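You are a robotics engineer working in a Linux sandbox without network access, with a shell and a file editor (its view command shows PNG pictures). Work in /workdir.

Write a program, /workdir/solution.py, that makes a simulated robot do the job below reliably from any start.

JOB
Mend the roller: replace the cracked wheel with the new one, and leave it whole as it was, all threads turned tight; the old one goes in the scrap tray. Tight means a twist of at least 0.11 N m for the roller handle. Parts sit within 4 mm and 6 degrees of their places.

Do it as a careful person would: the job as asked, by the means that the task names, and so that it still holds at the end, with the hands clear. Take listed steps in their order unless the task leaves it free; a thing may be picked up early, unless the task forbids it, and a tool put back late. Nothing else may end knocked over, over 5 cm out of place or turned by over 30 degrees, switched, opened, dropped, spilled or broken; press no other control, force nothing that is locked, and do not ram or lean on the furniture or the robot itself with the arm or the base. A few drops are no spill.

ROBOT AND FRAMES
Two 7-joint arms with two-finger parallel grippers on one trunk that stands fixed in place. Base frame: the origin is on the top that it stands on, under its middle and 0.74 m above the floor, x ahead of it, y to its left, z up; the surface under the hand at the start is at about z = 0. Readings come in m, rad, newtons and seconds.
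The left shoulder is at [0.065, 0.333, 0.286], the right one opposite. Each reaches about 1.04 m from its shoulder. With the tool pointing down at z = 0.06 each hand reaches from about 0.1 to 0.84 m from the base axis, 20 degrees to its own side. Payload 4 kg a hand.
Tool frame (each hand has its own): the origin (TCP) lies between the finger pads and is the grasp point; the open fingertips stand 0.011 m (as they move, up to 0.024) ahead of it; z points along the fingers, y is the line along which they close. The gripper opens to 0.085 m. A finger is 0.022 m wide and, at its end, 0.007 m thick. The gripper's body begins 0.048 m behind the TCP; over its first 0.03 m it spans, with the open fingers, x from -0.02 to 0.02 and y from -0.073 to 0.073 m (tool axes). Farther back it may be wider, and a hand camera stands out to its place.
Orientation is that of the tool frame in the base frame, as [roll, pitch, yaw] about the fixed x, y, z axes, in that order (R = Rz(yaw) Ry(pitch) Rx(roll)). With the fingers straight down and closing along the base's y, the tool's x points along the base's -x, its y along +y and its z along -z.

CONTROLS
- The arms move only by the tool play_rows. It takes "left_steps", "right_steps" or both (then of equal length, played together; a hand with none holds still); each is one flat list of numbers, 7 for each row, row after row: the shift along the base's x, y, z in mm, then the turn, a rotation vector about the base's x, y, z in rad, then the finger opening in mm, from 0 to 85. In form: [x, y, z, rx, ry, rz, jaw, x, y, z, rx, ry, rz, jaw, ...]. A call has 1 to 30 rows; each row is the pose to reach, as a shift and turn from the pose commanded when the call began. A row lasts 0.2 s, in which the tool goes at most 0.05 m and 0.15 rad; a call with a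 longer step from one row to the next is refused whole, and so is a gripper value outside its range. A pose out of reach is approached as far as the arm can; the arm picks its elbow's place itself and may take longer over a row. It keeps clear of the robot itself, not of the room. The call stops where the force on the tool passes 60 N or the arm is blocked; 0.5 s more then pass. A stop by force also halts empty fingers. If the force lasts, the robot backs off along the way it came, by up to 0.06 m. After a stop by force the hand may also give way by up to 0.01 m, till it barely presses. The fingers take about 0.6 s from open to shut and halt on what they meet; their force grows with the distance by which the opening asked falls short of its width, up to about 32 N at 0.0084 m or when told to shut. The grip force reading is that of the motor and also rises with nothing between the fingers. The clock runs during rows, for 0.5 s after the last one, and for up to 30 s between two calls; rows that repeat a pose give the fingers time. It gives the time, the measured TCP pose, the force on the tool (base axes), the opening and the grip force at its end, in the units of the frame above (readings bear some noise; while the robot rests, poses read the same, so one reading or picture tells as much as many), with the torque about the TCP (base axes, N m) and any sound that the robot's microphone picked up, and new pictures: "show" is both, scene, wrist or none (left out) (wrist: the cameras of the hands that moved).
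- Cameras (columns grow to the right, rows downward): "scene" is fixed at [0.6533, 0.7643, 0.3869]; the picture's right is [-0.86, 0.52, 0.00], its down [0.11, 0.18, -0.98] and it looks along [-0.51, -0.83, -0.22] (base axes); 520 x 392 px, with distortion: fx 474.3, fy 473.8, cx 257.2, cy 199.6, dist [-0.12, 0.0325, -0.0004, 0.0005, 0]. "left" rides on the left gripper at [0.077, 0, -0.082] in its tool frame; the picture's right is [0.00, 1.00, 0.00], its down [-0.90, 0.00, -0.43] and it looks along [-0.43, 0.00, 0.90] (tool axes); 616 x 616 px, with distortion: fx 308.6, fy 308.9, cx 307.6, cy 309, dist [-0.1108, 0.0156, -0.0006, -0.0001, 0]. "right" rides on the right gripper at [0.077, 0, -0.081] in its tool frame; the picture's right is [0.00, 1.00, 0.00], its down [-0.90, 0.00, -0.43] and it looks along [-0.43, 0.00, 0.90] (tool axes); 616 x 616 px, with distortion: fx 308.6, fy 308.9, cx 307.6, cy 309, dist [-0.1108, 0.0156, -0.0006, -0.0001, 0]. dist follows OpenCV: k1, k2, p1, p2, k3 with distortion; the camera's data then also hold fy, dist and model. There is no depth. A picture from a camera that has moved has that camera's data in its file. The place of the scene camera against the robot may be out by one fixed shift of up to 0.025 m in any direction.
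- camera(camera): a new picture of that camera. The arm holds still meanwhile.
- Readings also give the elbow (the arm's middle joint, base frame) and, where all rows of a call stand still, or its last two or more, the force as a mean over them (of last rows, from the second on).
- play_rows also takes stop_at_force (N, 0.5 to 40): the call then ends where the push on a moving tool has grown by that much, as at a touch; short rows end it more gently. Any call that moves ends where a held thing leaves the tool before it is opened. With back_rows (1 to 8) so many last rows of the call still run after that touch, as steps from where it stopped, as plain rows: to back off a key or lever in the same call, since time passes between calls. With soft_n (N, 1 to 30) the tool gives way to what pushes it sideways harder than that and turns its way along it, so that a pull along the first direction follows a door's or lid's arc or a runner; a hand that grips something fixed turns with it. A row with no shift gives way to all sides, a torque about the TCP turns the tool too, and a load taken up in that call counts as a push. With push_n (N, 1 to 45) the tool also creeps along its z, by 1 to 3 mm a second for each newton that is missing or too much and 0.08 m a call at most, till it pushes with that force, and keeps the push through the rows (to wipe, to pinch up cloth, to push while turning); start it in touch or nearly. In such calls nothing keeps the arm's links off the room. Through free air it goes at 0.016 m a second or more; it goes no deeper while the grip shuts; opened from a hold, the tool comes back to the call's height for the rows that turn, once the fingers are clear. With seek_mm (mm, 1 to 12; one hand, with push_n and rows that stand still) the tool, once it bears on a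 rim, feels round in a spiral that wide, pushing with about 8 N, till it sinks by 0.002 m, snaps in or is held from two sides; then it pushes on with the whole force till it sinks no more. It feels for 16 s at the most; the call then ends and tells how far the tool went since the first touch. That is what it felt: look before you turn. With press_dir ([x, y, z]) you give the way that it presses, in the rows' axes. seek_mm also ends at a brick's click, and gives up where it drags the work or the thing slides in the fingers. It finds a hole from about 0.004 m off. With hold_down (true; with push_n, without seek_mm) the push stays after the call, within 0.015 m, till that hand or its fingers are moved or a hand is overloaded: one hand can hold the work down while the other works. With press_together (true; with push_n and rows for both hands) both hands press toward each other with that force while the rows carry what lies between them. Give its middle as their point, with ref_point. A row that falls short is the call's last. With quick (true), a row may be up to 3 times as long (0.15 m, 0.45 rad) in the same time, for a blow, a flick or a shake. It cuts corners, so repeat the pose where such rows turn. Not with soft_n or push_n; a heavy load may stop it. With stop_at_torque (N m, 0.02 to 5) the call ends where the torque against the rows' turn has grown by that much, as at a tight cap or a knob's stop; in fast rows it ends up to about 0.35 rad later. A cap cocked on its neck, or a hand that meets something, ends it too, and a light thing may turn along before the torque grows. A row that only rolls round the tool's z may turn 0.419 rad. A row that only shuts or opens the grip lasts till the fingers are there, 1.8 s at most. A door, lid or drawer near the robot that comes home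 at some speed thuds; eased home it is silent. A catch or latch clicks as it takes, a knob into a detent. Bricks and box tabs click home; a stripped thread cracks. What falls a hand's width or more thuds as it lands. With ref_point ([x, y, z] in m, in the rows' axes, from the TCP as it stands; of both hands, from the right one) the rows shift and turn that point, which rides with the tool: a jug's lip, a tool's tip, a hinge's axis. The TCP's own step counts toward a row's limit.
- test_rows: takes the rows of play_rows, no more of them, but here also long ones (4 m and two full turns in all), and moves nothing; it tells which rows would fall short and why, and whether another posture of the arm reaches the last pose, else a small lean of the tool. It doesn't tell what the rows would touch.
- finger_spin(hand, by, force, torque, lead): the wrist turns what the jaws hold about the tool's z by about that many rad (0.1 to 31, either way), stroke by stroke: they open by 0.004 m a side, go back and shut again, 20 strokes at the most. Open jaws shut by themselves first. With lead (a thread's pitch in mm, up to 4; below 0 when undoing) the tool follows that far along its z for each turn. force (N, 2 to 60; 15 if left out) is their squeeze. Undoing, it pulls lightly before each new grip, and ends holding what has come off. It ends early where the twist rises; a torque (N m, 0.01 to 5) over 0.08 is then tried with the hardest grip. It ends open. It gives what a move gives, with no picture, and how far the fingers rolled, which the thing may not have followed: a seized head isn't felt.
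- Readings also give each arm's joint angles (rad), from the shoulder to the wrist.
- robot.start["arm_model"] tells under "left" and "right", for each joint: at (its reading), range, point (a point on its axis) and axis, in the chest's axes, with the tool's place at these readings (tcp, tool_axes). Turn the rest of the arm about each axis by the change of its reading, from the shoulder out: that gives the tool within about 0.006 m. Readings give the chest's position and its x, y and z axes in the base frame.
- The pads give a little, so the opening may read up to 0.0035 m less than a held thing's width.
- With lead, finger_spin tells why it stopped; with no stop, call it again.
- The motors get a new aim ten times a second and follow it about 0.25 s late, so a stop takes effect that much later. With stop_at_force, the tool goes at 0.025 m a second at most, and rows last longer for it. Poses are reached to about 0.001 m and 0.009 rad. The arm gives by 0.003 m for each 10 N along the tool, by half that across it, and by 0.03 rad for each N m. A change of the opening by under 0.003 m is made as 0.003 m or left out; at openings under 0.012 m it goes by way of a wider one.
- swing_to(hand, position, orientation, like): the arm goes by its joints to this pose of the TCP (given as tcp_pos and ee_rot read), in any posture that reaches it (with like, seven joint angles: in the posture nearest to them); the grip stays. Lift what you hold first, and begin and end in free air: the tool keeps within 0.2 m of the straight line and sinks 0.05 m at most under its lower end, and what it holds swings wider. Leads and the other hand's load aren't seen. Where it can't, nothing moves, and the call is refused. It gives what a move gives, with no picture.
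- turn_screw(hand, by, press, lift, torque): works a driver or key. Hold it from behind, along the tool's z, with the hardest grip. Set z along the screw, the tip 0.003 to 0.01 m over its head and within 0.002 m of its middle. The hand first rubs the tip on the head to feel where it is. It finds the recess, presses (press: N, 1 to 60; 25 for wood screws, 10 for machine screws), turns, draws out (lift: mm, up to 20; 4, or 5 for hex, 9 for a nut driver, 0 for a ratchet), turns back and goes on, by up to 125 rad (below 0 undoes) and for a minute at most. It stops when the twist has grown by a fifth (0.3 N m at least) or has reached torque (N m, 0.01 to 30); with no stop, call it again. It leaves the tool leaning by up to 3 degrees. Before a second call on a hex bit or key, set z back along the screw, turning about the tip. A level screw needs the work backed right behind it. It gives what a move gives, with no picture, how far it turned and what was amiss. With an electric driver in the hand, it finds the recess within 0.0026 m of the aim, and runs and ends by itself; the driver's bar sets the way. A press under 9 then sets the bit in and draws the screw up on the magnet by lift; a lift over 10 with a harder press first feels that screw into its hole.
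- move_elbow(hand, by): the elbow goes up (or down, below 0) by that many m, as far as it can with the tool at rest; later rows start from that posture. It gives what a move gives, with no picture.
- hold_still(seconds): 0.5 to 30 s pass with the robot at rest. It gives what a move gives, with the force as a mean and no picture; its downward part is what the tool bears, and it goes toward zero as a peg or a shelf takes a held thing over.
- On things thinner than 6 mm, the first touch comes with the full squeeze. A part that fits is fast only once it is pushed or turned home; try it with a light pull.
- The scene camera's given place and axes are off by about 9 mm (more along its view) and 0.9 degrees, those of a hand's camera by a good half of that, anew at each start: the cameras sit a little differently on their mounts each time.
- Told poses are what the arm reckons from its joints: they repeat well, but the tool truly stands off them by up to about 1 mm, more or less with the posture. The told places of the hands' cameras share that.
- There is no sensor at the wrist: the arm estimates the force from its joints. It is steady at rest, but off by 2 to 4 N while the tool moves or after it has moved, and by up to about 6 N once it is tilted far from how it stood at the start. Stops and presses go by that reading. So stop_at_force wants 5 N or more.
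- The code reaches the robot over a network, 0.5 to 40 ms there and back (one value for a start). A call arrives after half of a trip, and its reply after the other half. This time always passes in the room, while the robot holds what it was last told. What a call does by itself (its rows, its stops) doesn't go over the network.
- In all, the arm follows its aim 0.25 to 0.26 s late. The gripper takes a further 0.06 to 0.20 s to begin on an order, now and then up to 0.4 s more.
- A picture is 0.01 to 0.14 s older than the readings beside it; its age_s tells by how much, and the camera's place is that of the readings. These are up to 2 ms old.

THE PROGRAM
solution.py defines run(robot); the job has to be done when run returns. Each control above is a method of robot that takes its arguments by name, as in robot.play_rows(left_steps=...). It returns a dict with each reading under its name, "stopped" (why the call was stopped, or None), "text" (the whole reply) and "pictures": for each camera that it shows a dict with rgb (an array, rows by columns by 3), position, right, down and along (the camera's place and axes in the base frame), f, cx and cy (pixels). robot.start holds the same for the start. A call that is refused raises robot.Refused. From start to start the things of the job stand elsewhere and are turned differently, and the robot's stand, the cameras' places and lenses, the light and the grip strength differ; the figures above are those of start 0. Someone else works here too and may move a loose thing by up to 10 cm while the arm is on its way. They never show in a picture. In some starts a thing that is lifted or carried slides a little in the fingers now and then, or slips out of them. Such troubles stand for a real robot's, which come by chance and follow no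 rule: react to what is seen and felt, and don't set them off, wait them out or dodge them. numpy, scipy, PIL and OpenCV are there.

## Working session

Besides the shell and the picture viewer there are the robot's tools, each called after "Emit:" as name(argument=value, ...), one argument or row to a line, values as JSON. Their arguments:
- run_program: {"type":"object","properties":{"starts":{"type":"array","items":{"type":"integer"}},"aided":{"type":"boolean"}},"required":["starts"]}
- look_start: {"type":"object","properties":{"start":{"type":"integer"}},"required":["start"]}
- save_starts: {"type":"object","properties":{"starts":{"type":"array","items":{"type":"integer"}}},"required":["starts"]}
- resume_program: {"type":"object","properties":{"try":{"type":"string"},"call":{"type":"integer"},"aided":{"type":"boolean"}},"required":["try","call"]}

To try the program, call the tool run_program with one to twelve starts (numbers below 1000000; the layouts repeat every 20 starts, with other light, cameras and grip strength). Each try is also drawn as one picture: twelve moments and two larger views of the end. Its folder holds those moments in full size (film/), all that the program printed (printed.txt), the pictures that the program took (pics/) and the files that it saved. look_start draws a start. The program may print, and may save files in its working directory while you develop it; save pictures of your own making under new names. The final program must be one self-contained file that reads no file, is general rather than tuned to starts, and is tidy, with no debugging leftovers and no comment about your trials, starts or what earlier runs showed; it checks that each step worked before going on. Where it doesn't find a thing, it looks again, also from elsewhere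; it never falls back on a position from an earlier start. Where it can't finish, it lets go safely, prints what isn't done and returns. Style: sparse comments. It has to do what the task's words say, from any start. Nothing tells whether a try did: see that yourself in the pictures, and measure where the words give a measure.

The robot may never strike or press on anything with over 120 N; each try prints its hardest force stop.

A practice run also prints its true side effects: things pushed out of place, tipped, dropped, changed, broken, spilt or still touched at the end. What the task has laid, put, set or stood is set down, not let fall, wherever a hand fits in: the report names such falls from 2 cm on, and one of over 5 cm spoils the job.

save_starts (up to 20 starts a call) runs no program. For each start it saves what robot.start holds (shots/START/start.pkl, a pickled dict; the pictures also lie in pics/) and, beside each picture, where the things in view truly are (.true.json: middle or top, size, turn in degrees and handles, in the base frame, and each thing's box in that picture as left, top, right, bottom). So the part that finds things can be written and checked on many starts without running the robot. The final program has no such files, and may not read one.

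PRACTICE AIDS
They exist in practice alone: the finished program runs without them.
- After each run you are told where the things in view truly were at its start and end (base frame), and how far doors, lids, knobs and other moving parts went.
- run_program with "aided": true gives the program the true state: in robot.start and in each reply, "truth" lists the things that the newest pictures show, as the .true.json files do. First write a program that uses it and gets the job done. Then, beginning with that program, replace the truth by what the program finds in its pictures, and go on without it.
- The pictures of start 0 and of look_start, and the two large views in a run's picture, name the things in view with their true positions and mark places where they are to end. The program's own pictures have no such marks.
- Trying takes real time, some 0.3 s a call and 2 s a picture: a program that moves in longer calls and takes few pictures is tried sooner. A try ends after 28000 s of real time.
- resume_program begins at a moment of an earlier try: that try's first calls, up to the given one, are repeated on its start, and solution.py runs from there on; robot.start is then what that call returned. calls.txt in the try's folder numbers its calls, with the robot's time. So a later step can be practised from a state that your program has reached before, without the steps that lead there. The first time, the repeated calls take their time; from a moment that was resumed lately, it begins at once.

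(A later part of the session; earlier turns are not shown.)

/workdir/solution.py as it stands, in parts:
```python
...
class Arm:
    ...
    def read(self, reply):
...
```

```bash
cd /workdir && sed -n 1030,1530p solution.py
```

```text
        if fit.quality < FOUND:
            heights = np.arange(part.seat + 0.004, STUD_TOP + part.shape.half + 0.005, 0.004)
            fit = max([fit] + [self.fit_on_axle(part, views, z) for z in heights], key=lambda f: f.quality)
        part.on_axle = fit.quality >= FOUND and fit.centre[2] > part.seat - 0.004
        if part.on_axle:
            part.take(fit, True)
            self.lean = at(fit.centre - self.room.axle, 0) / (fit.centre[2] - 0.025)
        else:
            part.centre = None
        return part.on_axle

    def recover(self, part):
        near = self.room.axle if part.centre is None else part.centre
        part.centre = None
        for arm in self.arms:
            at_axle = apart(arm.pose, self.room.axle) < 0.06 and arm.pose[2] > 0.1
            if at_axle:
                arm.set_jaw(0.085)
            arm.lift(0.29 if at_axle else 0.1)
        if apart(near, self.room.axle) > 0.06 or not self.inspect_axle(part):
            self.search(part, near)

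    # Picking up and setting down

    def grasps(self, part, jaw):
        """Options of [above, grip, lifted] poses: across two pairs of spikes for a wheel, slanted where that is needed."""
        shape, axis = part.shape, part.turn[:, 2]
        if part.lying:
            azimuths, tilts = heading(axis) + circle(2), (45, 55, 35, 12, 0, -12)
        else:
            azimuths = heading(part.turn[:, 0]) + circle(10) if shape is WHEEL else circle(20)
            deep = part.centre[2] + shape.depth < STUD_TOP - 0.045
            tilts = ((32,) if deep else (0,)) if part.on_axle else (0, 6, -6, 11, -11, 15, -15)
        inside, options = self.room.in_tray(part.centre, 0.003), []
        floor = TRAY_FLOOR * inside + 0.0008
        if part.on_axle and shape is not HANDLE:
            floor = part.centre[2] - (0.019 if shape is WHEEL else 0.0045)
        for azimuth in azimuths:
            fingers = [part.centre + (jaw / 2 + 0.004) * level(azimuth + side * np.pi / 2) for side in (1, -1)]
            if any(self.room.in_tray(finger, 0.003) != inside for finger in fingers):
                continue
            for tilt in rad(tilts):
                depth = max(0.0 if part.lying else shape.depth,
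                            finger_length(shape.width) + (floor - part.centre[2] + 0.011 * abs(np.sin(tilt))) / np.cos(tilt))
                pose = np.r_[part.centre, 0, tilt, azimuth]
                pose = moved(pose, -depth * axes_of(pose)[:, 2])
                top = max(pose[2] + 0.035, STUD_TOP + 0.04) if part.on_axle else pose[2] + 0.075
                headlong = part.lying and shape is HANDLE and azimuth == azimuths[0]
                options.append((3 * abs(tilt - rad(tilts[0])) + 3 * headlong, [raised(pose, top), pose]))
        return options

    def jaw_for(self, arm, part):
        """An opening with which the hand has reach and room to grip the part, or None."""
        jaws = [part.shape.jaw] + [part.shape.width + 0.008] * (not part.on_axle)
        return next((jaw for jaw in jaws if arm.ranked(self.grasps(part, jaw), part, jaw, alone=True)), None)

    def approach(self, arm, part, options, jaw):
        """Brings the hand down to the part, after a fresh look from just above; gives the chosen poses, or None."""
        self.use(arm, part.centre).straighten()
        arm.jaw, way = jaw, None
        for _ in range(4):
            chosen = arm.reach(options(part, jaw), part, jaw)
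            if chosen is None:
                return None
            before, way = way, chosen[1]
            if before is not None and norm((way[1] - before[1])[:3]) < 0.006:
                break
            if not self.see_from_above(arm, part):
                raise Astray(f'the {part.name} is not where it was')
        arm.set_jaw(jaw)
        arm.go(raised(way[1], way[1][2] + 0.033))
        if not arm.feel(way[1], 0.005) and arm.pose[2] > way[1][2] + 0.003:
            raise Astray(f'the fingers met something above the {part.name}')
        return way

    def look_round(self, arm):
        """Pictures from where the hand is, then from other sides, where the glare falls differently."""
        start = arm.pose
        yield arm.look()
        for side, rise in ((1.3, 0.0), (-1.3, 0.02), (0.0, 0.1)):
            if arm.reach([(abs(turn), [rolled(moved(start, rise * UP), side + turn)]) for turn in np.linspace(-0.8, 0.8, 9)]):
                yield arm.look()

    def see_from_above(self, arm, part):
        views, fits = self.look_round(arm), []
        if part.on_axle:
            return any(self.see_on_axle(part, view) for view in views)
        for group in ([view] for view in views) if arm.camera.calibrated else [list(views)]:
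            fits.append(self.fit_resting(part, group, part.centre, 0.012 if arm.camera.calibrated else 0.018, not part.lying))
            if fits[-1].quality > CLEAR:
                break
        fit = max(fits, key=lambda f: f.quality)
        if fit.quality >= FOUND:
            part.take(fit, False)
            if len(group) > 1:
                arm.camera.mount, arm.camera.calibrated = fit.mount, True
        return fit.quality >= FOUND

    def hold(self, arm, part):
        part.offset = (part.centre - arm.pose[:3]) @ arm.axes * (1, 0, 1)
        part.attitude, arm.load, arm.jaw = arm.axes.T @ part.turn, part, 0.0

    def grip(self, arm, part):
        jaw = arm.jaw
        arm.set_jaw(0.0)
        if not -0.0032 < arm.opening - part.shape.width < 0.0018:
            arm.set_jaw(jaw)
            raise Astray(f'the {part.name} was not gripped squarely')

    def pick(self, arm, part):
        jaw = self.jaw_for(arm, part)
        if jaw is None or self.approach(arm, part, self.grasps, jaw) is None:
            return False
        self.grip(arm, part)
        self.hold(arm, part)
        if part.on_axle:
            self.draw_off(arm, part)
        else:
            arm.lift(arm.pose[2] + 0.04)
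        return True

    def draw_off(self, arm, part):
        clear = arm.pose[2] + STUD_TOP + 0.016 + part.shape.half - part.centre[2]
        if not arm.feel(raised(arm.pose, clear), 0.005, 12):
            self.let_go(arm)
            raise Astray(f'the {part.name} stuck on the axle')
        part.on_axle = False

    def let_go(self, arm):
        part, arm.load = arm.load, None
        part.centre, part.turn = arm.pose[:3] + arm.axes @ part.offset, arm.axes @ part.attitude
        arm.set_jaw(min(0.085, part.shape.width + 0.016))

    def placings(self, arm, spots, floor, lying=False):
        """Options of [above, down] poses that bring the load, nearly upright or else on its side, down at one of the spots."""
        part, options = arm.load, []
        tip = finger_length(part.shape.width)
        points = np.r_[part.offset + part.shape.corners @ part.attitude.T, [(x, 0, tip) for x in (-0.011, 0.011)]]
        axis = part.attitude[:, 2] * (1 if part.shape is HANDLE else np.copysign(1, -part.attitude[2, 2]))
        exact = np.arctan2(axis[0], -axis[2])
        exact = wrap(exact + np.pi / 2, np.pi) if lying else exact
        most = rad(2 if part.shape is HANDLE or lying else 46)
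        for tilt in np.r_[exact, rad([0, 12, -12, 24, -24, 32])]:
            for azimuth in circle(12) if abs(tilt - exact) < most and abs(tilt) < rad(60) else []:
                axes = axes_of([0, 0, 0, 0, tilt, azimuth])
                z = floor - (points @ axes.T)[:, 2].min()
                for cost, spot in spots:
                    pose = np.r_[at(at(spot, 0) - axes @ part.offset, z), 0, tilt, azimuth]
                    above = raised(pose, max(0.25, z + 0.21) if abs(tilt) < rad(36) else z + 0.1)
                    options.append((cost + (1 if part.cracked else 4) * abs(tilt - exact), [above, pose], spot))
        return options

    def layings(self, arm, spots):
        """Options that lay the load on its side again, turned so that the main hand can take it at a slant and stand it up."""
        options = []
        for cost, way, spot in self.placings(arm, spots, 0.0, lying=True):
            regrip = np.r_[spot, 0.03, 0, rad(45), heading(-axes_of(way[1]) @ arm.load.attitude[:, 2])]
            options.append((cost, [regrip], way, spot))
        return [(cost, way, spot) for cost, _, way, spot in self.main.ranked(options, alone=True)]

    def free_spots(self, arms):
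        """Bare places near the roller, well apart from everything, that all the given arms reach with ease."""
        spots = GRID[::8, ::8].reshape(-1, 2)
        spots = spots[norm(spots - self.room.axle[:2], axis=1) < 0.42]
        space = self.room.value(self.room.space, spots)
        gap = gaps(np.c_[spots, np.full(len(spots), 0.01), np.zeros(len(spots))], self.room.columns())
        cost = 4 * norm(spots - self.room.axle[:2], axis=1) + 20 * np.maximum(0.1 - space, 0) + 25 * np.maximum(0.095 - gap, 0)
        for arm in self.arms:
            out = norm(spots - arm.shoulder[:2], axis=1)
            cost += 30 * np.maximum(abs(out - 0.48) - 0.17, 0) if arm in arms else 10 * np.maximum(0.28 - out, 0)
        cost[(space < 0.045) | (gap < 0.055) | [self.room.in_tray(spot, 0) for spot in spots]] = np.inf
        best = []
        while len(best) < 12 and np.isfinite(cost.min()):
            best.append((cost.min(), spots[cost.argmin()]))
            cost[norm(spots - best[-1][1], axis=1) < 0.04] = np.inf
        return best

    def lower(self, arm, pose, early):
        """Sets the load down by touch and lets go, unless it is stopped too early."""
        arm.go(raised(pose, pose[2] + 0.025), step=0.025)
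        arm.feel(raised(pose, pose[2] - 0.0005), 0.003)
        if norm((arm.pose - pose)[:3]) > early:
            arm.lift(pose[2] + 0.1)
            return False
        part = arm.load
        self.let_go(arm)
        if not part.lying:
            part.centre[2], part.turn = part.shape.half, about(z=heading(part.turn[:, 0]))
        arm.lift(pose[2] + 0.075)
        return True

    def set_down(self, arm, *also):
        for _ in range(6):
            spots = self.free_spots([arm, *also])
            if not spots:
                break
            self.use(arm, spots[0][1])
            chosen = arm.reach(self.placings(arm, spots, 0.0)) or (arm.load.lying and arm.reach(self.layings(arm, spots)))
            if not chosen:
                break
            _, (_, pose), spot = chosen
            view = self.without_known(arm, arm.look())
            bare, seen = view.flat(view.bare(), 0.0)
            patch = norm(GRID - spot, axis=2) < 0.042
            if (seen & patch & (bare < 0.5)).sum() < 40 and self.lower(arm, pose, 0.012):
                return
            self.room.bare[patch] = False
            self.room.space = np.minimum(self.room.space, np.maximum(norm(GRID - spot, axis=2) - 0.03, 0))
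        raise Failed(f'no free place for the {arm.load.name}')

    def rakings(self, part, jaw):
        """Options of [above, on, drawn] poses in which the shut fingertips draw a part to where it is easier to grip."""
        room, corners, options = self.room, part.corners(), []
        body = np.c_[corners, np.zeros(len(corners))][::7]
        columns, inside = room.columns(ignore=part), room.in_tray(part.centre, 0.003)

        def clearance(shift):
            return gaps(body + np.r_[shift, 0], columns).min()

        def ease(shift):
            far = min(max(abs(apart(arm.shoulder, part.centre + shift) - 0.48) - 0.14, 0) for arm in self.arms)
            return min(clearance(shift), 0.05) - 0.5 * far

        for length, angle in itertools.product((0.028,) if inside else (0.032, 0.08), circle(16)):
            shifts = np.linspace(0, length, 9)[:, None] * level(angle)
            gain, gap = ease(shifts[-1]) - ease(shifts[0]), [clearance(shift) for shift in shifts]
            on_table = inside or room.value(room.space, part.centre + shifts[-1])[0] > 0.02
            rolls = part.lying and abs(level(angle) @ part.turn[:, 2]) < 0.95
            if gain < 0.004 or min(gap) < min(gap[0], 0.01) - 0.001 or not on_table or (rolls and length > 0.04):
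                continue
            # A part that rolls runs back under the fingertips, so it is touched with their leading edge.
            lead, tilts, sides = (-0.008, [0], 2) if rolls else (0.005, [0, 15, -15, 30, 45], 12)
            for tilt, azimuth in itertools.product(rad(tilts), angle + circle(sides)):
                axes = axes_of([0, 0, 0, 0, tilt, azimuth])
                tip = axes @ (-0.011 * np.sign(tilt), 0, finger_length(jaw))
                pose = np.r_[at(part.centre + lead * level(angle), corners[:, 2].max() + 0.001) - tip, 0, tilt, azimuth]
                options.append((abs(tilt) - 100 * gain, [moved(pose, -0.08 * axes[:, 2]), pose, moved(pose, shifts[-1])]))
        return options

    def rake(self, arm, part):
        """Draws a part that lies too cramped or too far to be gripped; tells whether the hand got to it."""
        way = self.approach(arm, part, self.rakings, 0.0) if arm.ranked(self.rakings(part, 0.0), part, 0.0, alone=True) else None
        if way is None:
            return False
        above, on, drawn = way
        press = {'push_n': 6, 'press_dir': [0, 0, -1]}
        arm.rows([arm.pose] * 5, **press)
        if arm.pose[2] > on[2] - 0.006:
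            arm.rows(between(arm.pose, [raised(drawn, arm.pose[2])], 0.005, 0.1), **press)
        arm.lift(above[2])
        self.search(part, part.centre + drawn[:3] - on[:3])
        return True

    def pick_with(self, arms, part):
        """The first of the arms that gets hold of the part, which is raked free if need be."""
        for rakes_left in (3, 2, 1, 0):
            for arm in arms:
                if self.pick(arm, part):
                    return arm
            if part.on_axle or not rakes_left or not any(self.rake(arm, part) for arm in arms):
                raise Failed(f'the {part.name} is out of reach')

    def fetch(self, part):
        """Ends with the part upright in the main hand; the other hand brings it if it lies beyond that one's reach."""
        for _ in range(5):
            arm = self.pick_with([self.main, self.other(self.main)], part)
            if arm is self.main and not part.lying:
                return
            self.set_down(arm, self.main)
        raise Failed(f'the {part.name} could not be brought upright to the roller')

    # The steps of the job

    def park(self, part):
        if part.on_axle:
            if part is self.handle:
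                self.unscrew()
            else:
                self.pick_with([self.main], part)
            self.set_down(self.main)

    def reach_handle(self, sense):
        """Puts the open hand round the handle; gives that pose and the stroke there is room for (sense 1: undoing)."""
        def with_stroke(part, jaw):
            return [(cost, way + [rolled(way[1], sense * angle) for angle in np.linspace(0.6, stroke, 5)])
                    for cost, way in self.grasps(part, jaw)]

        for stroke in (3.1, 2.1, 1.2):
            way = self.approach(self.main, self.handle, with_stroke, HANDLE.jaw)
            if way is not None:
                return way[1], stroke
        raise Failed('the handle is out of reach')

    def unscrew(self):
        arm, handle = self.main, self.handle
        for _ in range(6):
            pose, stroke = self.reach_handle(1)
            turns_left = max(1.0, (handle.seat + 0.006 - handle.centre[2]) / PITCH)
            for _ in range(int(np.ceil(turns_left * 2 * np.pi / stroke))):
                self.grip(arm, handle)
                pose = moved(pose, PITCH * stroke / (2 * np.pi) * UP)
                arm.go(rolled(pose, stroke), turn=0.35)
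                arm.set_jaw(0.037)
                arm.go(pose, turn=0.35)
            handle.centre[2] = min(pose[2] - HANDLE.depth, handle.seat + 0.005)
            if self.comes_off(arm, handle):
                self.draw_off(arm, handle)
                return self.check_grip(arm, arm.look())
        raise Failed('the handle does not come off')

    def comes_off(self, arm, handle):
        """Lifts the handle a little; if the top wheel rises with it, the thread still holds and it is put back."""
        top, start = self.stack[-1], arm.pose
        self.grip(arm, handle)
        self.hold(arm, handle)
        self.see_on_axle(top, self.without_known(arm, arm.look()))
        arm.feel(moved(start, 0.011 * UP), 0.004, 12)
        rise, view = arm.pose[2] - start[2], self.without_known(arm, arm.look())
        stayed, rose = (best_shift(WHEEL, view, top.centre + z * UP, top.turn, 0.0015)[0] for z in (0, rise))
        if rise > 0.008 and stayed > rose:
            return True
        arm.feel(start, 0.003, 12)
        self.let_go(arm)
        arm.lift(handle.centre[2] + 0.056)
        return False

    def spin_on(self, by):
        """Does the handle up; tells whether it was stopped by the twist."""
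        arm = self.main
        self.reach_handle(-1)
        stopped = arm.read(self.robot.finger_spin(hand=arm.side, by=by, force=20, lead=1000 * PITCH, torque=0.33))
        arm.set_jaw(HANDLE.jaw)
        arm.lift(self.handle.centre[2] + 0.056)
        return 'twist' in stopped

    def check_grip(self, arm, view):
        """Measures how the load sits in the fingers; tells whether it is held well enough to be threaded."""
        part, shape = arm.load, arm.load.shape
        turn = arm.axes @ part.attitude
        off = wrap(heading(turn.T @ arm.axes[:, 0]), SPIKE_STEP if shape is WHEEL else 1e-6) - heading(turn.T @ arm.axes[:, 0])
        pitches, doubt = ([0], 0.02) if shape is SPACER else ([0, -10, 10, -20, 20], 0.1)
        turns = [turn @ about(z=-off) @ about(y=pitch) for pitch in rad(pitches)]
        fit = Fit(shape, [view], arm.pose[:3] + arm.axes @ part.offset, turns, [0.004, 0.0007, 0.004, 0.04, doubt, 0.06], 0.008)
        if fit.quality >= 0.5:
            part.offset, part.attitude = (fit.centre - arm.pose[:3]) @ arm.axes, arm.axes.T @ fit.turn
        return fit.quality >= 0.5 and abs(part.attitude[2, 2]) > np.cos(rad(17))

    def tray_placings(self, arm):
        centre, yaw = self.room.tray
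        shifts = [np.array([x, y]) for x in (0, -0.02, 0.02) for y in (0, -0.012, 0.012)]
        return self.placings(arm, [(25 * norm(s), centre + about(z=yaw)[:2, :2] @ s) for s in shifts], TRAY_FLOOR)

    def scrap(self, part):
        for _ in range(5):
            if self.room.in_tray(part.centre, 0.02) and not any(self.jaw_for(arm, part) for arm in self.arms):
                return
            arms = sorted(self.arms, key=lambda a: abs(apart(a.shoulder, self.room.tray[0]) - 0.42) - 0.1 * (a is self.main))
            arm = self.pick_with([self.main] if part.on_axle else arms, part)
            if self.drop_off(arm):
                fit = self.fit_resting(part, [arm.look()], part.centre, 0.015)
                if fit.quality < FOUND or not self.room.in_tray(fit.centre, 0.022):
                    raise Astray('the cracked wheel does not lie in the tray')
                return part.take(fit, False)
            self.set_down(arm, self.other(arm))
        raise Failed('the tray is out of reach')

    def drop_off(self, arm):
        """Lays the load in the tray, after a fresh look at where the tray stands."""
        for _ in range(3):
            if apart(arm.shoulder, self.room.tray[0]) > 0.74 and arm is self.main:
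                return False
            centre = at(self.room.tray[0], 0)
            view = self.view_of(self.use(arm, centre), centre, 0.38)
            found = find_tray([view], centre, 0.14) if view else None
            if found is None:
                return False
            self.room.tray = found
            chosen = arm.reach(self.tray_placings(arm))
            if chosen is None:
                return False
            view = self.without_known(arm, arm.look())
            found = find_tray([view], centre, 0.14)
            if (found is None or apart(found[0], self.room.tray[0]) < 0.012) and self.lower(arm, chosen[1][1], 0.008):
                return True
        return False

    def threadings(self, part, nudge):
        """Options of [beside, over, entered, home] poses that hold the load upright, spikes in line, over the axle."""
        options = []
        for angle in self.yaw + circle(10) if part.shape is WHEEL else circle(20):
            axes = about(z=angle) @ part.attitude.T

            def holding(centre):
                return pose_of(centre - axes @ part.offset, axes)

            top = self.axle_at(STUD_TOP) + nudge + part.shape.half * UP
            over, entered = holding(top + 0.005 * UP), holding(top - 0.0075 * UP)
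            home = holding(at(self.room.axle, part.seat + 0.0003)) if part.shape is not HANDLE else entered
            beside = moved(over, 0.014 * UP - 0.05 * level(over[5]))
            options.append((0.0, [beside, moved(over, 0.014 * UP), over, entered, raised(home, max(home[2], STUD_TOP - 0.044))]))
        return options

    def thread(self, part):
        """Slides the held part onto the axle and lets go; tells whether it went on."""
        arm = self.use(self.main, self.room.axle)
        below = max((p for p in self.room.parts if p.on_axle), key=lambda p: p.seat)
        reach = 0.0013 if part.shape is HANDLE else 0.0022
        nudges = [np.zeros(3)] * 2 + [size * reach * level(a + size / 2) for size in (1, 2) for a in circle(6)]
        for nudge in nudges:
            part.on_axle = False
            if arm.reach(self.threadings(part, nudge), below) is None:
                return False
            view = arm.look()
            if not self.check_grip(arm, view):
                return False
            self.see_on_axle(below, self.without_known(arm, view))
            options = self.threadings(part, nudge)
            options = [(2 * abs(wrap(way[1][5] - arm.pose[5])), way[1:]) for _, way in options]
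            chosen = arm.reach(options, below)
            if chosen is None:
                return False
            above, over, entered, home = chosen[1]
            if arm.settle(over):
                arm.feel(entered, 0.002)
            if arm.pose[2] < entered[2] + 0.003:
                part.on_axle = True
                if part.shape is not HANDLE:
                    arm.feel(home, 0.004)
                self.let_go(arm)
                arm.lift(above[2] + (0.01 if part.shape is HANDLE else 0.0))
                return True
            arm.go(above, step=0.008)
        return False

    def put_on(self, part):
        for _ in range(3):
            self.fetch(part)
            if self.thread(part):
                if not self.inspect_axle(part):
                    part.centre = self.room.axle
                    raise Astray(f'the {part.name} did not stay on the axle')
                return
            self.set_down(self.main)
        raise Failed(f'the {part.name} does not go onto the axle')

    def in_place(self, part):
        return self.seated(part) and (part.shape is not WHEEL or abs(wrap(heading(part.turn[:, 0]) - self.yaw, SPIKE_STEP)) < rad(3))

    def mount(self, part):
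        for _ in range(4):
            if self.in_place(part):
                return
            if part.on_axle:
                self.park(part)
            self.put_on(part)
        raise Failed(f'the {part.name} does not sit in its place')

    def screw_on(self, handle):
        for _ in range(3):
            if not handle.on_axle:
                self.put_on(handle)
            for _ in range(6):
                if self.spin_on(12.6) and self.spin_on(2.0):
                    if not self.inspect_axle(handle):
                        raise Astray('the handle is not on the axle')
                    if handle.centre[2] < handle.seat + 0.0012:
                        return
                    break
            self.park(handle)
        raise Failed('the handle does not turn tight')

    def withdraw(self):
        """Leaves the hands empty and clear of the work."""
        for arm in self.arms:
            with suppress(Failed, Astray, self.robot.Refused):
                if arm.load:
                    self.set_down(arm)
            with suppress(Astray, self.robot.Refused):
                if arm.load:
                    arm.feel(raised(arm.pose, 0.015), 0.005)
                    self.let_go(arm)
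            with suppress(Astray, self.robot.Refused):
                if arm.jaw == 0:
                    arm.set_jaw(0.046)
                arm.lift(0.3)
                if self.room.axle is not None and apart(arm.pose, self.room.axle) < 0.15:
                    self.use(self.other(arm), self.room.axle)


def run(robot):
    job = Job(robot)
    try:
        job.mend()
    except (Failed, Astray, robot.Refused) as trouble:
        print(f'Stopped: {trouble}. Not done: {"; ".join(job.left_to_do)}.')
    else:
        print('The roller is mended and the cracked wheel lies in the scrap tray.')
    job.withdraw()
```

```bash
cd /workdir && python3 - <<'E'
import ast,re,collections
src=open('solution.py').read()
t=ast.parse(src)
defs=[]
for n in ast.walk(t):
    if isinstance(n,(ast.FunctionDef,ast.ClassDef)): defs.append(n.name)
    if isinstance(n,ast.Name) and isinstance(n.ctx,ast.Store): defs.append(n.id)
    if isinstance(n,ast.Attribute) and isinstance(n.ctx,ast.Store): defs.append(n.attr)
    if isinstance(n,ast.arg): defs.append(n.arg)
    if isinstance(n,ast.alias): defs.append(n.asname or n.name)
c=collections.Counter(re.findall(r'\w+',src))
print([d for d in set(defs) if c[d]<2])
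# locals stored but never loaded per function
for f in ast.walk(t):
    if isinstance(f,ast.FunctionDef):
        st={n.id for n in ast.walk(f) if isinstance(n,ast.Name) and isinstance(n.ctx,ast.Store)}|{a.arg for a in f.args.args}
        ld={n.id for n in ast.walk(f) if isinstance(n,ast.Name) and isinstance(n.ctx,ast.Load)}
        u=st-ld-{'_','self'}
        if u: print(f.name,u)
print(max(len(l) for l in src.splitlines()))
E
grep -n "open(\|truth\|print(" solution.py
```

```text
[]
137
783:                print(f'{trouble}; looking again')
1524:        print(f'Stopped: {trouble}. Not done: {"; ".join(job.left_to_do)}.')
1526:        print('The roller is mended and the cracked wheel lies in the scrap tray.')
```

Emit:
run_program(
  starts=[112,113,114,115,116,117,118,119,120,121,122,123],
)

```text
start 112: the program ran to its end; ended at 770 s after 536 calls; force stops 0; side effects: none; picture: runs/026_start112/film.png
truly, at the start (base frame, m): wheel middle [0.2, 0.052, 0.09], turned 180.0 degrees; spacer middle [0.2, 0.052, 0.102], turned -180.0 degrees; wheel middle [0.2, 0.052, 0.114], turned -180.0 degrees; spacer middle [0.2, 0.052, 0.126], turned -180.0 degrees; wheel middle [0.246, -0.058, 0.006], turned -113.0 degrees; spacer middle [0.2, 0.052, 0.149], turned 180.0 degrees; wheel middle [0.2, 0.052, 0.161], turned 180.0 degrees; spacer middle [0.2, 0.052, 0.173], turned 180.0 degrees; wheel middle [0.2, 0.052, 0.185], turned 180.0 degrees; roller handle middle [0.2, 0.052, 0.229], turned 180.0 degrees; cracked wheel middle [0.2, 0.052, 0.138], turned -180.0 degrees; scrap tray top [0.42, 0.032, 0.004], turned 180.0 degrees; dough roller axle middle [0.2, 0.052, 0.107], turned 180.0 degrees; scrap tray middle [0.42, 0.032, 0.013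], turned 180.0 degrees
truly, at the end (base frame, m): wheel middle [0.2, 0.052, 0.09], turned -178.0 degrees; spacer middle [0.2, 0.052, 0.102], turned -178.0 degrees; wheel middle [0.2, 0.052, 0.114], turned -178.0 degrees; spacer middle [0.2, 0.052, 0.126], turned -178.0 degrees; wheel middle [0.2, 0.052, 0.138], turned 1.0 degrees; spacer middle [0.2, 0.052, 0.149], turned -88.0 degrees; wheel middle [0.2, 0.052, 0.161], turned -107.0 degrees; spacer middle [0.2, 0.052, 0.173], turned 130.0 degrees; wheel middle [0.2, 0.052, 0.185], turned -178.0 degrees; roller handle middle [0.2, 0.052, 0.229], turned -2.0 degrees; cracked wheel middle [0.426, 0.034, 0.01], turned -126.0 degrees; scrap tray top [0.42, 0.032, 0.004], turned 180.0 degrees
the spacer slipped from the fingers; looking again
the spacer slipped from the fingers; looking again
the spacer slipped from the fingers; looking again
The roller is mended and the cracked wheel lies in the scrap tray.

start 113: the program ran to its end; ended at 707 s after 472 calls; force stops 0; side effects: none; picture: runs/026_start113/film.png
truly, at the start (base frame, m): wheel middle [0.198, -0.05, 0.09], turned -90.0 degrees; spacer middle [0.198, -0.05, 0.102], turned -90.0 degrees; wheel middle [0.198, -0.05, 0.114], turned -90.0 degrees; spacer middle [0.198, -0.05, 0.126], turned -90.0 degrees; wheel middle [0.174, -0.192, 0.006], turned -173.0 degrees; spacer middle [0.198, -0.05, 0.149], turned -90.0 degrees; wheel middle [0.198, -0.05, 0.161], turned -90.0 degrees; spacer middle [0.198, -0.05, 0.173], turned -90.0 degrees; wheel middle [0.198, -0.05, 0.185], turned -90.0 degrees; roller handle middle [0.198, -0.05, 0.229], turned -90.0 degrees; cracked wheel middle [0.198, -0.05, 0.138], turned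 -90.0 degrees; scrap tray top [0.218, 0.17, 0.004], turned -90.0 degrees; leaflet middle [0.518, -0.281, 0.133], turned -78.0 degrees; dough roller axle middle [0.198, -0.05, 0.107], turned -90.0 degrees
truly, at the end (base frame, m): wheel middle [0.198, -0.05, 0.09], turned -89.0 degrees; spacer middle [0.198, -0.05, 0.102], turned -89.0 degrees; wheel middle [0.198, -0.05, 0.114], turned -89.0 degrees; spacer middle [0.198, -0.05, 0.126], turned -89.0 degrees; wheel middle [0.198, -0.05, 0.138], turned 163.0 degrees; spacer middle [0.198, -0.05, 0.149], turned -64.0 degrees; wheel middle [0.198, -0.05, 0.161], turned 19.0 degrees; spacer middle [0.198, -0.05, 0.173], turned -89.0 degrees; wheel middle [0.198, -0.05, 0.185], turned -89.0 degrees; roller handle middle [0.198, -0.05, 0.229], turned 110.0 degrees; cracked wheel middle [0.217, 0.175, 0.01], turned -68.0 degrees; scrap tray top [0.218, 0.17, 0.004], turned -90.0 degrees; leaflet middle [0.518, -0.281, 0.133], turned -78.0 degrees
The roller is mended and the cracked wheel lies in the scrap tray.

start 114: the program ran to its end; ended at 807 s after 575 calls; force stops 0; side effects: none; picture: runs/026_start114/film.png
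truly, at the start (base frame, m): wheel middle [0.5, -0.052, 0.09], turned 0.0 degrees; spacer middle [0.5, -0.052, 0.102], turned 0.0 degrees; wheel middle [0.5, -0.052, 0.114], turned 0.0 degrees; spacer middle [0.5, -0.052, 0.126], turned 0.0 degrees; wheel middle [0.507, -0.205, 0.006], turned 99.0 degrees; spacer middle [0.5, -0.052, 0.149], turned 0.0 degrees; wheel middle [0.5, -0.052, 0.161], turned 0.0 degrees; spacer middle [0.5, -0.052, 0.173], turned 0.0 degrees; wheel middle [0.5, -0.052, 0.185], turned 0.0 degrees; roller handle middle [0.5, -0.052, 0.229], turned 0.0 degrees; cracked wheel middle [0.5, -0.052, 0.138], turned 0.0 degrees; scrap tray top [0.28, -0.032, 0.004], turned 0.0 degrees; dough roller axle middle [0.5, -0.052, 0.107], turned 0.0 degrees; scrap tray middle [0.28, -0.032, 0.013], turned 0.0 degrees
truly, at the end (base frame, m): wheel middle [0.5, -0.052, 0.09], turned 0.0 degrees; spacer middle [0.5, -0.052, 0.102], turned 0.0 degrees; wheel middle [0.5, -0.052, 0.114], turned 0.0 degrees; spacer middle [0.5, -0.052, 0.126], turned 0.0 degrees; wheel middle [0.5, -0.052, 0.138], turned 108.0 degrees; spacer middle [0.5, -0.052, 0.149], turned 17.0 degrees; wheel middle [0.5, -0.052, 0.161], turned 0.0 degrees; spacer middle [0.5, -0.052, 0.173], turned 42.0 degrees; wheel middle [0.5, -0.052, 0.185], turned 1.0 degrees; roller handle middle [0.5, -0.052, 0.229], turned -13.0 degrees; cracked wheel middle [0.279, -0.026, 0.01], turned 24.0 degrees; scrap tray top [0.28, -0.032, 0.004], turned 0.0 degrees
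the spacer was not gripped squarely; looking again
The roller is mended and the cracked wheel lies in the scrap tray.

start 115: the program ran to its end; ended at 791 s after 533 calls; force stops 0; side effects: none; picture: runs/026_start115/film.png
truly, at the start (base frame, m): wheel middle [0.198, 0.3, 0.09], turned -90.0 degrees; spacer middle [0.198, 0.3, 0.102], turned -90.0 degrees; wheel middle [0.198, 0.3, 0.114], turned -90.0 degrees; spacer middle [0.198, 0.3, 0.126], turned -90.0 degrees; wheel middle [0.318, 0.268, 0.006], turned 131.0 degrees; spacer middle [0.198, 0.3, 0.149], turned -90.0 degrees; wheel middle [0.198, 0.3, 0.161], turned -90.0 degrees; spacer middle [0.198, 0.3, 0.173], turned -90.0 degrees; wheel middle [0.198, 0.3, 0.185], turned -90.0 degrees; roller handle middle [0.198, 0.3, 0.229], turned -90.0 degrees; cracked wheel middle [0.198, 0.3, 0.138], turned -90.0 degrees; scrap tray top [0.218, 0.52, 0.004], turned -90.0 degrees
truly, at the end (base frame, m): wheel middle [0.198, 0.3, 0.09], turned -88.0 degrees; spacer middle [0.198, 0.3, 0.102], turned -88.0 degrees; wheel middle [0.198, 0.3, 0.114], turned -88.0 degrees; spacer middle [0.198, 0.3, 0.126], turned -88.0 degrees; wheel middle [0.198, 0.3, 0.138], turned 164.0 degrees; spacer middle [0.198, 0.3, 0.149], turned -65.0 degrees; wheel middle [0.198, 0.3, 0.161], turned -52.0 degrees; spacer middle [0.198, 0.3, 0.173], turned -81.0 degrees; wheel middle [0.198, 0.3, 0.185], turned -51.0 degrees; roller handle middle [0.198, 0.3, 0.229], turned 17.0 degrees; cracked wheel middle [0.23, 0.523, 0.01], turned 173.0 degrees; scrap tray top [0.218, 0.52, 0.004], turned -90.0 degrees
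The roller is mended and the cracked wheel lies in the scrap tray.

start 116: the program ran to its end; ended at 858 s after 573 calls; force stops 0; side effects: none; picture: runs/026_start116/film.png
truly, at the start (base frame, m): wheel middle [0.198, 0.2, 0.09], turned -90.0 degrees; spacer middle [0.198, 0.2, 0.102], turned -90.0 degrees; wheel middle [0.198, 0.2, 0.114], turned -90.0 degrees; spacer middle [0.198, 0.2, 0.126], turned -90.0 degrees; wheel middle [0.306, 0.136, 0.006], turned -159.0 degrees; spacer middle [0.198, 0.2, 0.149], turned -90.0 degrees; wheel middle [0.198, 0.2, 0.161], turned -90.0 degrees; spacer middle [0.198, 0.2, 0.173], turned -90.0 degrees; wheel middle [0.198, 0.2, 0.185], turned -90.0 degrees; roller handle middle [0.198, 0.2, 0.229], turned -90.0 degrees; cracked wheel middle [0.198, 0.2, 0.138], turned -90.0 degrees; scrap tray top [0.218, 0.42, 0.004], turned -90.0 degrees; leaflet middle [0.566, -0.082, 0.133], turned -76.0 degrees; dough roller axle middle [0.198, 0.2, 0.107], turned -90.0 degrees
truly, at the end (base frame, m): wheel middle [0.198, 0.2, 0.09], turned -90.0 degrees; spacer middle [0.198, 0.2, 0.102], turned -90.0 degrees; wheel middle [0.198, 0.2, 0.114], turned -90.0 degrees; spacer middle [0.198, 0.2, 0.126], turned -90.0 degrees; wheel middle [0.198, 0.2, 0.138], turned -126.0 degrees; spacer middle [0.198, 0.2, 0.149], turned -118.0 degrees; wheel middle [0.198, 0.2, 0.161], turned -91.0 degrees; spacer middle [0.198, 0.2, 0.173], turned -118.0 degrees; wheel middle [0.198, 0.2, 0.185], turned 54.0 degrees; roller handle middle [0.198, 0.2, 0.229], turned 109.0 degrees; cracked wheel middle [0.217, 0.419, 0.01], turned 37.0 degrees; scrap tray top [0.218, 0.42, 0.004], turned -90.0 degrees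; leaflet middle [0.566, -0.082, 0.133], turned -76.0 degrees
the wheel slipped from the fingers; looking again
The roller is mended and the cracked wheel lies in the scrap tray.

start 117: the program ran to its end; ended at 707 s after 487 calls; force stops 0; side effects: none; picture: runs/026_start117/film.png
truly, at the start (base frame, m): wheel middle [0.198, -0.05, 0.09], turned -90.0 degrees; spacer middle [0.198, -0.05, 0.102], turned -90.0 degrees; wheel middle [0.198, -0.05, 0.114], turned -90.0 degrees; spacer middle [0.198, -0.05, 0.126], turned -90.0 degrees; wheel middle [0.081, -0.083, 0.006], turned 43.0 degrees; spacer middle [0.198, -0.05, 0.149], turned -90.0 degrees; wheel middle [0.198, -0.05, 0.161], turned -90.0 degrees; spacer middle [0.198, -0.05, 0.173], turned -90.0 degrees; wheel middle [0.198, -0.05, 0.185], turned -90.0 degrees; roller handle middle [0.198, -0.05, 0.229], turned -90.0 degrees; cracked wheel middle [0.198, -0.05, 0.138], turned -90.0 degrees; scrap tray top [0.218, 0.17, 0.004], turned -90.0 degrees; dough roller axle middle [0.198, -0.05, 0.107], turned -90.0 degrees; scrap tray middle [0.218, 0.17, 0.013], turned -90.0 degrees; leaflet middle [0.513, -0.376, 0.133], turned -101.0 degrees
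truly, at the end (base frame, m): wheel middle [0.198, -0.05, 0.09], turned -91.0 degrees; spacer middle [0.198, -0.05, 0.102], turned -91.0 degrees; wheel middle [0.198, -0.05, 0.114], turned -91.0 degrees; spacer middle [0.198, -0.05, 0.126], turned -91.0 degrees; wheel middle [0.198, -0.05, 0.138], turned 18.0 degrees; spacer middle [0.198, -0.05, 0.149], turned -77.0 degrees; wheel middle [0.198, -0.05, 0.161], turned -163.0 degrees; spacer middle [0.198, -0.05, 0.173], turned -91.0 degrees; wheel middle [0.198, -0.05, 0.185], turned -55.0 degrees; roller handle middle [0.198, -0.05, 0.229], turned 106.0 degrees; cracked wheel middle [0.212, 0.171, 0.01], turned -65.0 degrees; scrap tray top [0.218, 0.17, 0.004], turned -90.0 degrees; leaflet middle [0.513, -0.376, 0.133], turned -101.0 degrees
the wheel was not gripped squarely; looking again
The roller is mended and the cracked wheel lies in the scrap tray.

start 118: the program ran to its end; ended at 766 s after 519 calls; force stops 0; side effects: none; picture: runs/026_start118/film.png
truly, at the start (base frame, m): wheel middle [0.198, -0.05, 0.09], turned -90.0 degrees; spacer middle [0.198, -0.05, 0.102], turned -90.0 degrees; wheel middle [0.198, -0.05, 0.114], turned -90.0 degrees; spacer middle [0.198, -0.05, 0.126], turned -90.0 degrees; wheel middle [0.222, -0.167, 0.006], turned -109.0 degrees; spacer middle [0.198, -0.05, 0.149], turned -90.0 degrees; wheel middle [0.198, -0.05, 0.161], turned -90.0 degrees; spacer middle [0.198, -0.05, 0.173], turned -90.0 degrees; wheel middle [0.198, -0.05, 0.185], turned -90.0 degrees; roller handle middle [0.198, -0.05, 0.229], turned -90.0 degrees; cracked wheel middle [0.198, -0.05, 0.138], turned -90.0 degrees; scrap tray top [0.218, 0.17, 0.004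], turned -90.0 degrees; leaflet middle [0.573, -0.4, 0.133], turned -79.0 degrees; dough roller axle middle [0.198, -0.05, 0.107], turned -90.0 degrees; scrap tray middle [0.218, 0.17, 0.013], turned -90.0 degrees
truly, at the end (base frame, m): wheel middle [0.198, -0.05, 0.09], turned -91.0 degrees; spacer middle [0.198, -0.05, 0.102], turned -91.0 degrees; wheel middle [0.198, -0.05, 0.114], turned -91.0 degrees; spacer middle [0.198, -0.05, 0.126], turned -91.0 degrees; wheel middle [0.198, -0.05, 0.138], turned -127.0 degrees; spacer middle [0.198, -0.05, 0.149], turned 179.0 degrees; wheel middle [0.198, -0.05, 0.161], turned -91.0 degrees; spacer middle [0.198, -0.05, 0.173], turned -74.0 degrees; wheel middle [0.198, -0.05, 0.185], turned -126.0 degrees; roller handle middle [0.198, -0.05, 0.229], turned -97.0 degrees; cracked wheel middle [0.216, 0.172, 0.01], turned 0.0 degrees; scrap tray top [0.218, 0.17, 0.004], turned -90.0 degrees; leaflet middle [0.573, -0.4, 0.133], turned -79.0 degrees
the handle slipped from the fingers; looking again
The roller is mended and the cracked wheel lies in the scrap tray.

start 119: the program ran to its end; ended at 728 s after 502 calls; force stops 0; side effects: none; picture: runs/026_start119/film.png
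truly, at the start (base frame, m): wheel middle [0.198, -0.05, 0.09], turned -90.0 degrees; spacer middle [0.198, -0.05, 0.102], turned -90.0 degrees; wheel middle [0.198, -0.05, 0.114], turned -90.0 degrees; spacer middle [0.198, -0.05, 0.126], turned -90.0 degrees; wheel middle [0.097, -0.132, 0.006], turned -126.0 degrees; spacer middle [0.198, -0.05, 0.149], turned -90.0 degrees; wheel middle [0.198, -0.05, 0.161], turned -90.0 degrees; spacer middle [0.198, -0.05, 0.173], turned -90.0 degrees; wheel middle [0.198, -0.05, 0.185], turned -90.0 degrees; roller handle middle [0.198, -0.05, 0.229], turned -90.0 degrees; cracked wheel middle [0.198, -0.05, 0.138], turned -90.0 degrees; scrap tray top [0.218, 0.17, 0.004], turned -90.0 degrees; dough roller axle middle [0.198, -0.05, 0.107], turned -90.0 degrees
truly, at the end (base frame, m): wheel middle [0.198, -0.05, 0.09], turned -90.0 degrees; spacer middle [0.198, -0.05, 0.102], turned -90.0 degrees; wheel middle [0.198, -0.05, 0.114], turned -90.0 degrees; spacer middle [0.198, -0.05, 0.126], turned -90.0 degrees; wheel middle [0.198, -0.051, 0.138], turned -126.0 degrees; spacer middle [0.198, -0.05, 0.149], turned -126.0 degrees; wheel middle [0.198, -0.051, 0.161], turned -90.0 degrees; spacer middle [0.198, -0.05, 0.173], turned -94.0 degrees; wheel middle [0.198, -0.05, 0.185], turned -54.0 degrees; roller handle middle [0.198, -0.05, 0.229], turned -88.0 degrees; cracked wheel middle [0.214, 0.172, 0.01], turned -37.0 degrees; scrap tray top [0.218, 0.17, 0.004], turned -90.0 degrees; leaflet middle [0.523, -0.425, 0.133], turned -97.0 degrees
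the new wheel was not gripped squarely; looking again
The roller is mended and the cracked wheel lies in the scrap tray.

start 120: the program ran to its end; ended at 735 s after 491 calls; force stops 0; side effects: none; picture: runs/026_start120/film.png
truly, at the start (base frame, m): wheel middle [0.2, 0.052, 0.09], turned 180.0 degrees; spacer middle [0.2, 0.052, 0.102], turned 180.0 degrees; wheel middle [0.2, 0.052, 0.114], turned 180.0 degrees; spacer middle [0.2, 0.052, 0.126], turned 180.0 degrees; wheel middle [0.293, -0.047, 0.006], turned 76.0 degrees; spacer middle [0.2, 0.052, 0.149], turned 180.0 degrees; wheel middle [0.2, 0.052, 0.161], turned 180.0 degrees; spacer middle [0.2, 0.052, 0.173], turned 180.0 degrees; wheel middle [0.2, 0.052, 0.185], turned 180.0 degrees; roller handle middle [0.2, 0.052, 0.229], turned 180.0 degrees; cracked wheel middle [0.2, 0.052, 0.138], turned 180.0 degrees; scrap tray top [0.42, 0.032, 0.004], turned 180.0 degrees; dough roller axle middle [0.2, 0.052, 0.107], turned 180.0 degrees; scrap tray middle [0.42, 0.032, 0.013], turned 180.0 degrees
truly, at the end (base frame, m): wheel middle [0.2, 0.052, 0.09], turned 179.0 degrees; spacer middle [0.2, 0.052, 0.102], turned 179.0 degrees; wheel middle [0.2, 0.052, 0.114], turned 179.0 degrees; spacer middle [0.2, 0.052, 0.126], turned 179.0 degrees; wheel middle [0.2, 0.052, 0.138], turned 71.0 degrees; spacer middle [0.2, 0.052, 0.149], turned -123.0 degrees; wheel middle [0.2, 0.052, 0.161], turned 179.0 degrees; spacer middle [0.2, 0.052, 0.173], turned 166.0 degrees; wheel middle [0.2, 0.052, 0.185], turned 179.0 degrees; roller handle middle [0.2, 0.052, 0.229], turned -17.0 degrees; cracked wheel middle [0.424, 0.035, 0.01], turned -126.0 degrees; scrap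 tray top [0.42, 0.032, 0.004], turned 180.0 degrees
The roller is mended and the cracked wheel lies in the scrap tray.

start 121: the program ran to its end; ended at 730 s after 490 calls; force stops 0; side effects: none; picture: runs/026_start121/film.png
truly, at the start (base frame, m): wheel middle [0.198, -0.05, 0.09], turned -90.0 degrees; spacer middle [0.198, -0.05, 0.102], turned -90.0 degrees; wheel middle [0.198, -0.05, 0.114], turned -90.0 degrees; spacer middle [0.198, -0.05, 0.126], turned -90.0 degrees; wheel middle [0.181, -0.189, 0.006], turned 82.0 degrees; spacer middle [0.198, -0.05, 0.149], turned -90.0 degrees; wheel middle [0.198, -0.05, 0.161], turned -90.0 degrees; spacer middle [0.198, -0.05, 0.173], turned -90.0 degrees; wheel middle [0.198, -0.05, 0.185], turned -90.0 degrees; roller handle middle [0.198, -0.05, 0.229], turned -90.0 degrees; cracked wheel middle [0.198, -0.05, 0.138], turned -90.0 degrees; scrap tray top [0.218, 0.17, 0.004], turned -90.0 degrees; dough roller axle middle [0.198, -0.05, 0.107], turned -90.0 degrees
truly, at the end (base frame, m): wheel middle [0.198, -0.05, 0.09], turned -89.0 degrees; spacer middle [0.198, -0.05, 0.102], turned -89.0 degrees; wheel middle [0.198, -0.05, 0.114], turned -89.0 degrees; spacer middle [0.198, -0.05, 0.126], turned -89.0 degrees; wheel middle [0.198, -0.05, 0.138], turned 91.0 degrees; spacer middle [0.198, -0.05, 0.149], turned -89.0 degrees; wheel middle [0.198, -0.05, 0.161], turned -125.0 degrees; spacer middle [0.198, -0.05, 0.173], turned -97.0 degrees; wheel middle [0.198, -0.05, 0.185], turned -88.0 degrees; roller handle middle [0.198, -0.05, 0.229], turned -76.0 degrees; cracked wheel middle [0.216, 0.174, 0.01], turned -37.0 degrees; scrap tray top [0.218, 0.17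, 0.004], turned -90.0 degrees; leaflet middle [0.561, -0.383, 0.133], turned -74.0 degrees
the wheel was not gripped squarely; looking again
The roller is mended and the cracked wheel lies in the scrap tray.

start 122: the program ran to its end; ended at 713 s after 481 calls; force stops 0; side effects: none; picture: runs/026_start122/film.png
truly, at the start (base frame, m): wheel middle [0.198, -0.05, 0.09], turned -90.0 degrees; spacer middle [0.198, -0.05, 0.102], turned -90.0 degrees; wheel middle [0.198, -0.05, 0.114], turned -90.0 degrees; spacer middle [0.198, -0.05, 0.126], turned -90.0 degrees; wheel middle [0.146, -0.159, 0.006], turned 167.0 degrees; spacer middle [0.198, -0.05, 0.149], turned -90.0 degrees; wheel middle [0.198, -0.05, 0.161], turned -90.0 degrees; spacer middle [0.198, -0.05, 0.173], turned -90.0 degrees; wheel middle [0.198, -0.05, 0.185], turned -90.0 degrees; roller handle middle [0.198, -0.05, 0.229], turned -90.0 degrees; cracked wheel middle [0.198, -0.05, 0.138], turned -90.0 degrees; scrap tray top [0.218, 0.17, 0.004], turned -90.0 degrees; dough roller axle middle [0.198, -0.05, 0.107], turned -90.0 degrees; scrap tray middle [0.218, 0.17, 0.013], turned -90.0 degrees
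truly, at the end (base frame, m): wheel middle [0.198, -0.05, 0.09], turned -90.0 degrees; spacer middle [0.198, -0.05, 0.102], turned -90.0 degrees; wheel middle [0.198, -0.05, 0.114], turned -90.0 degrees; spacer middle [0.198, -0.05, 0.126], turned -90.0 degrees; wheel middle [0.198, -0.05, 0.138], turned 162.0 degrees; spacer middle [0.198, -0.05, 0.149], turned -126.0 degrees; wheel middle [0.198, -0.05, 0.161], turned -89.0 degrees; spacer middle [0.198, -0.05, 0.173], turned -130.0 degrees; wheel middle [0.198, -0.05, 0.185], turned -52.0 degrees; roller handle middle [0.198, -0.05, 0.229], turned -92.0 degrees; cracked wheel middle [0.214, 0.172, 0.01], turned -36.0 degrees; scrap tray top [0.218, 0.17, 0.004], turned -90.0 degrees; leaflet middle [0.505, -0.443, 0.133], turned -97.0 degrees
The roller is mended and the cracked wheel lies in the scrap tray.

start 123: the program ran to its end; ended at 808 s after 548 calls; force stops 0; side effects: none; picture: runs/026_start123/film.png
truly, at the start (base frame, m): wheel middle [0.198, -0.05, 0.09], turned -90.0 degrees; spacer middle [0.198, -0.05, 0.102], turned -90.0 degrees; wheel middle [0.198, -0.05, 0.114], turned -90.0 degrees; spacer middle [0.198, -0.05, 0.126], turned -90.0 degrees; wheel middle [0.24, -0.167, 0.006], turned 152.0 degrees; spacer middle [0.198, -0.05, 0.149], turned -90.0 degrees; wheel middle [0.198, -0.05, 0.161], turned -90.0 degrees; spacer middle [0.198, -0.05, 0.173], turned -90.0 degrees; wheel middle [0.198, -0.05, 0.185], turned -90.0 degrees; roller handle middle [0.198, -0.05, 0.229], turned -90.0 degrees; cracked wheel middle [0.198, -0.05, 0.138], turned -90.0 degrees; scrap tray top [0.218, 0.17, 0.004], turned -90.0 degrees; dough roller axle middle [0.198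, -0.05, 0.107], turned -90.0 degrees; leaflet middle [0.542, -0.335, 0.133], turned -99.0 degrees; scrap tray middle [0.218, 0.17, 0.013], turned -90.0 degrees
truly, at the end (base frame, m): wheel middle [0.198, -0.05, 0.09], turned -89.0 degrees; spacer middle [0.198, -0.05, 0.102], turned -89.0 degrees; wheel middle [0.198, -0.05, 0.114], turned -89.0 degrees; spacer middle [0.198, -0.05, 0.126], turned -89.0 degrees; wheel middle [0.198, -0.05, 0.138], turned 127.0 degrees; spacer middle [0.198, -0.05, 0.149], turned -117.0 degrees; wheel middle [0.198, -0.05, 0.161], turned -52.0 degrees; spacer middle [0.198, -0.05, 0.173], turned -88.0 degrees; wheel middle [0.198, -0.05, 0.185], turned -124.0 degrees; roller handle middle [0.198, -0.05, 0.229], turned -72.0 degrees; cracked wheel middle [0.213, 0.171, 0.01], turned -36.0 degrees; scrap tray top [0.218, 0.17, 0.004], turned -90.0 degrees
The roller is mended and the cracked wheel lies in the scrap tray.
```

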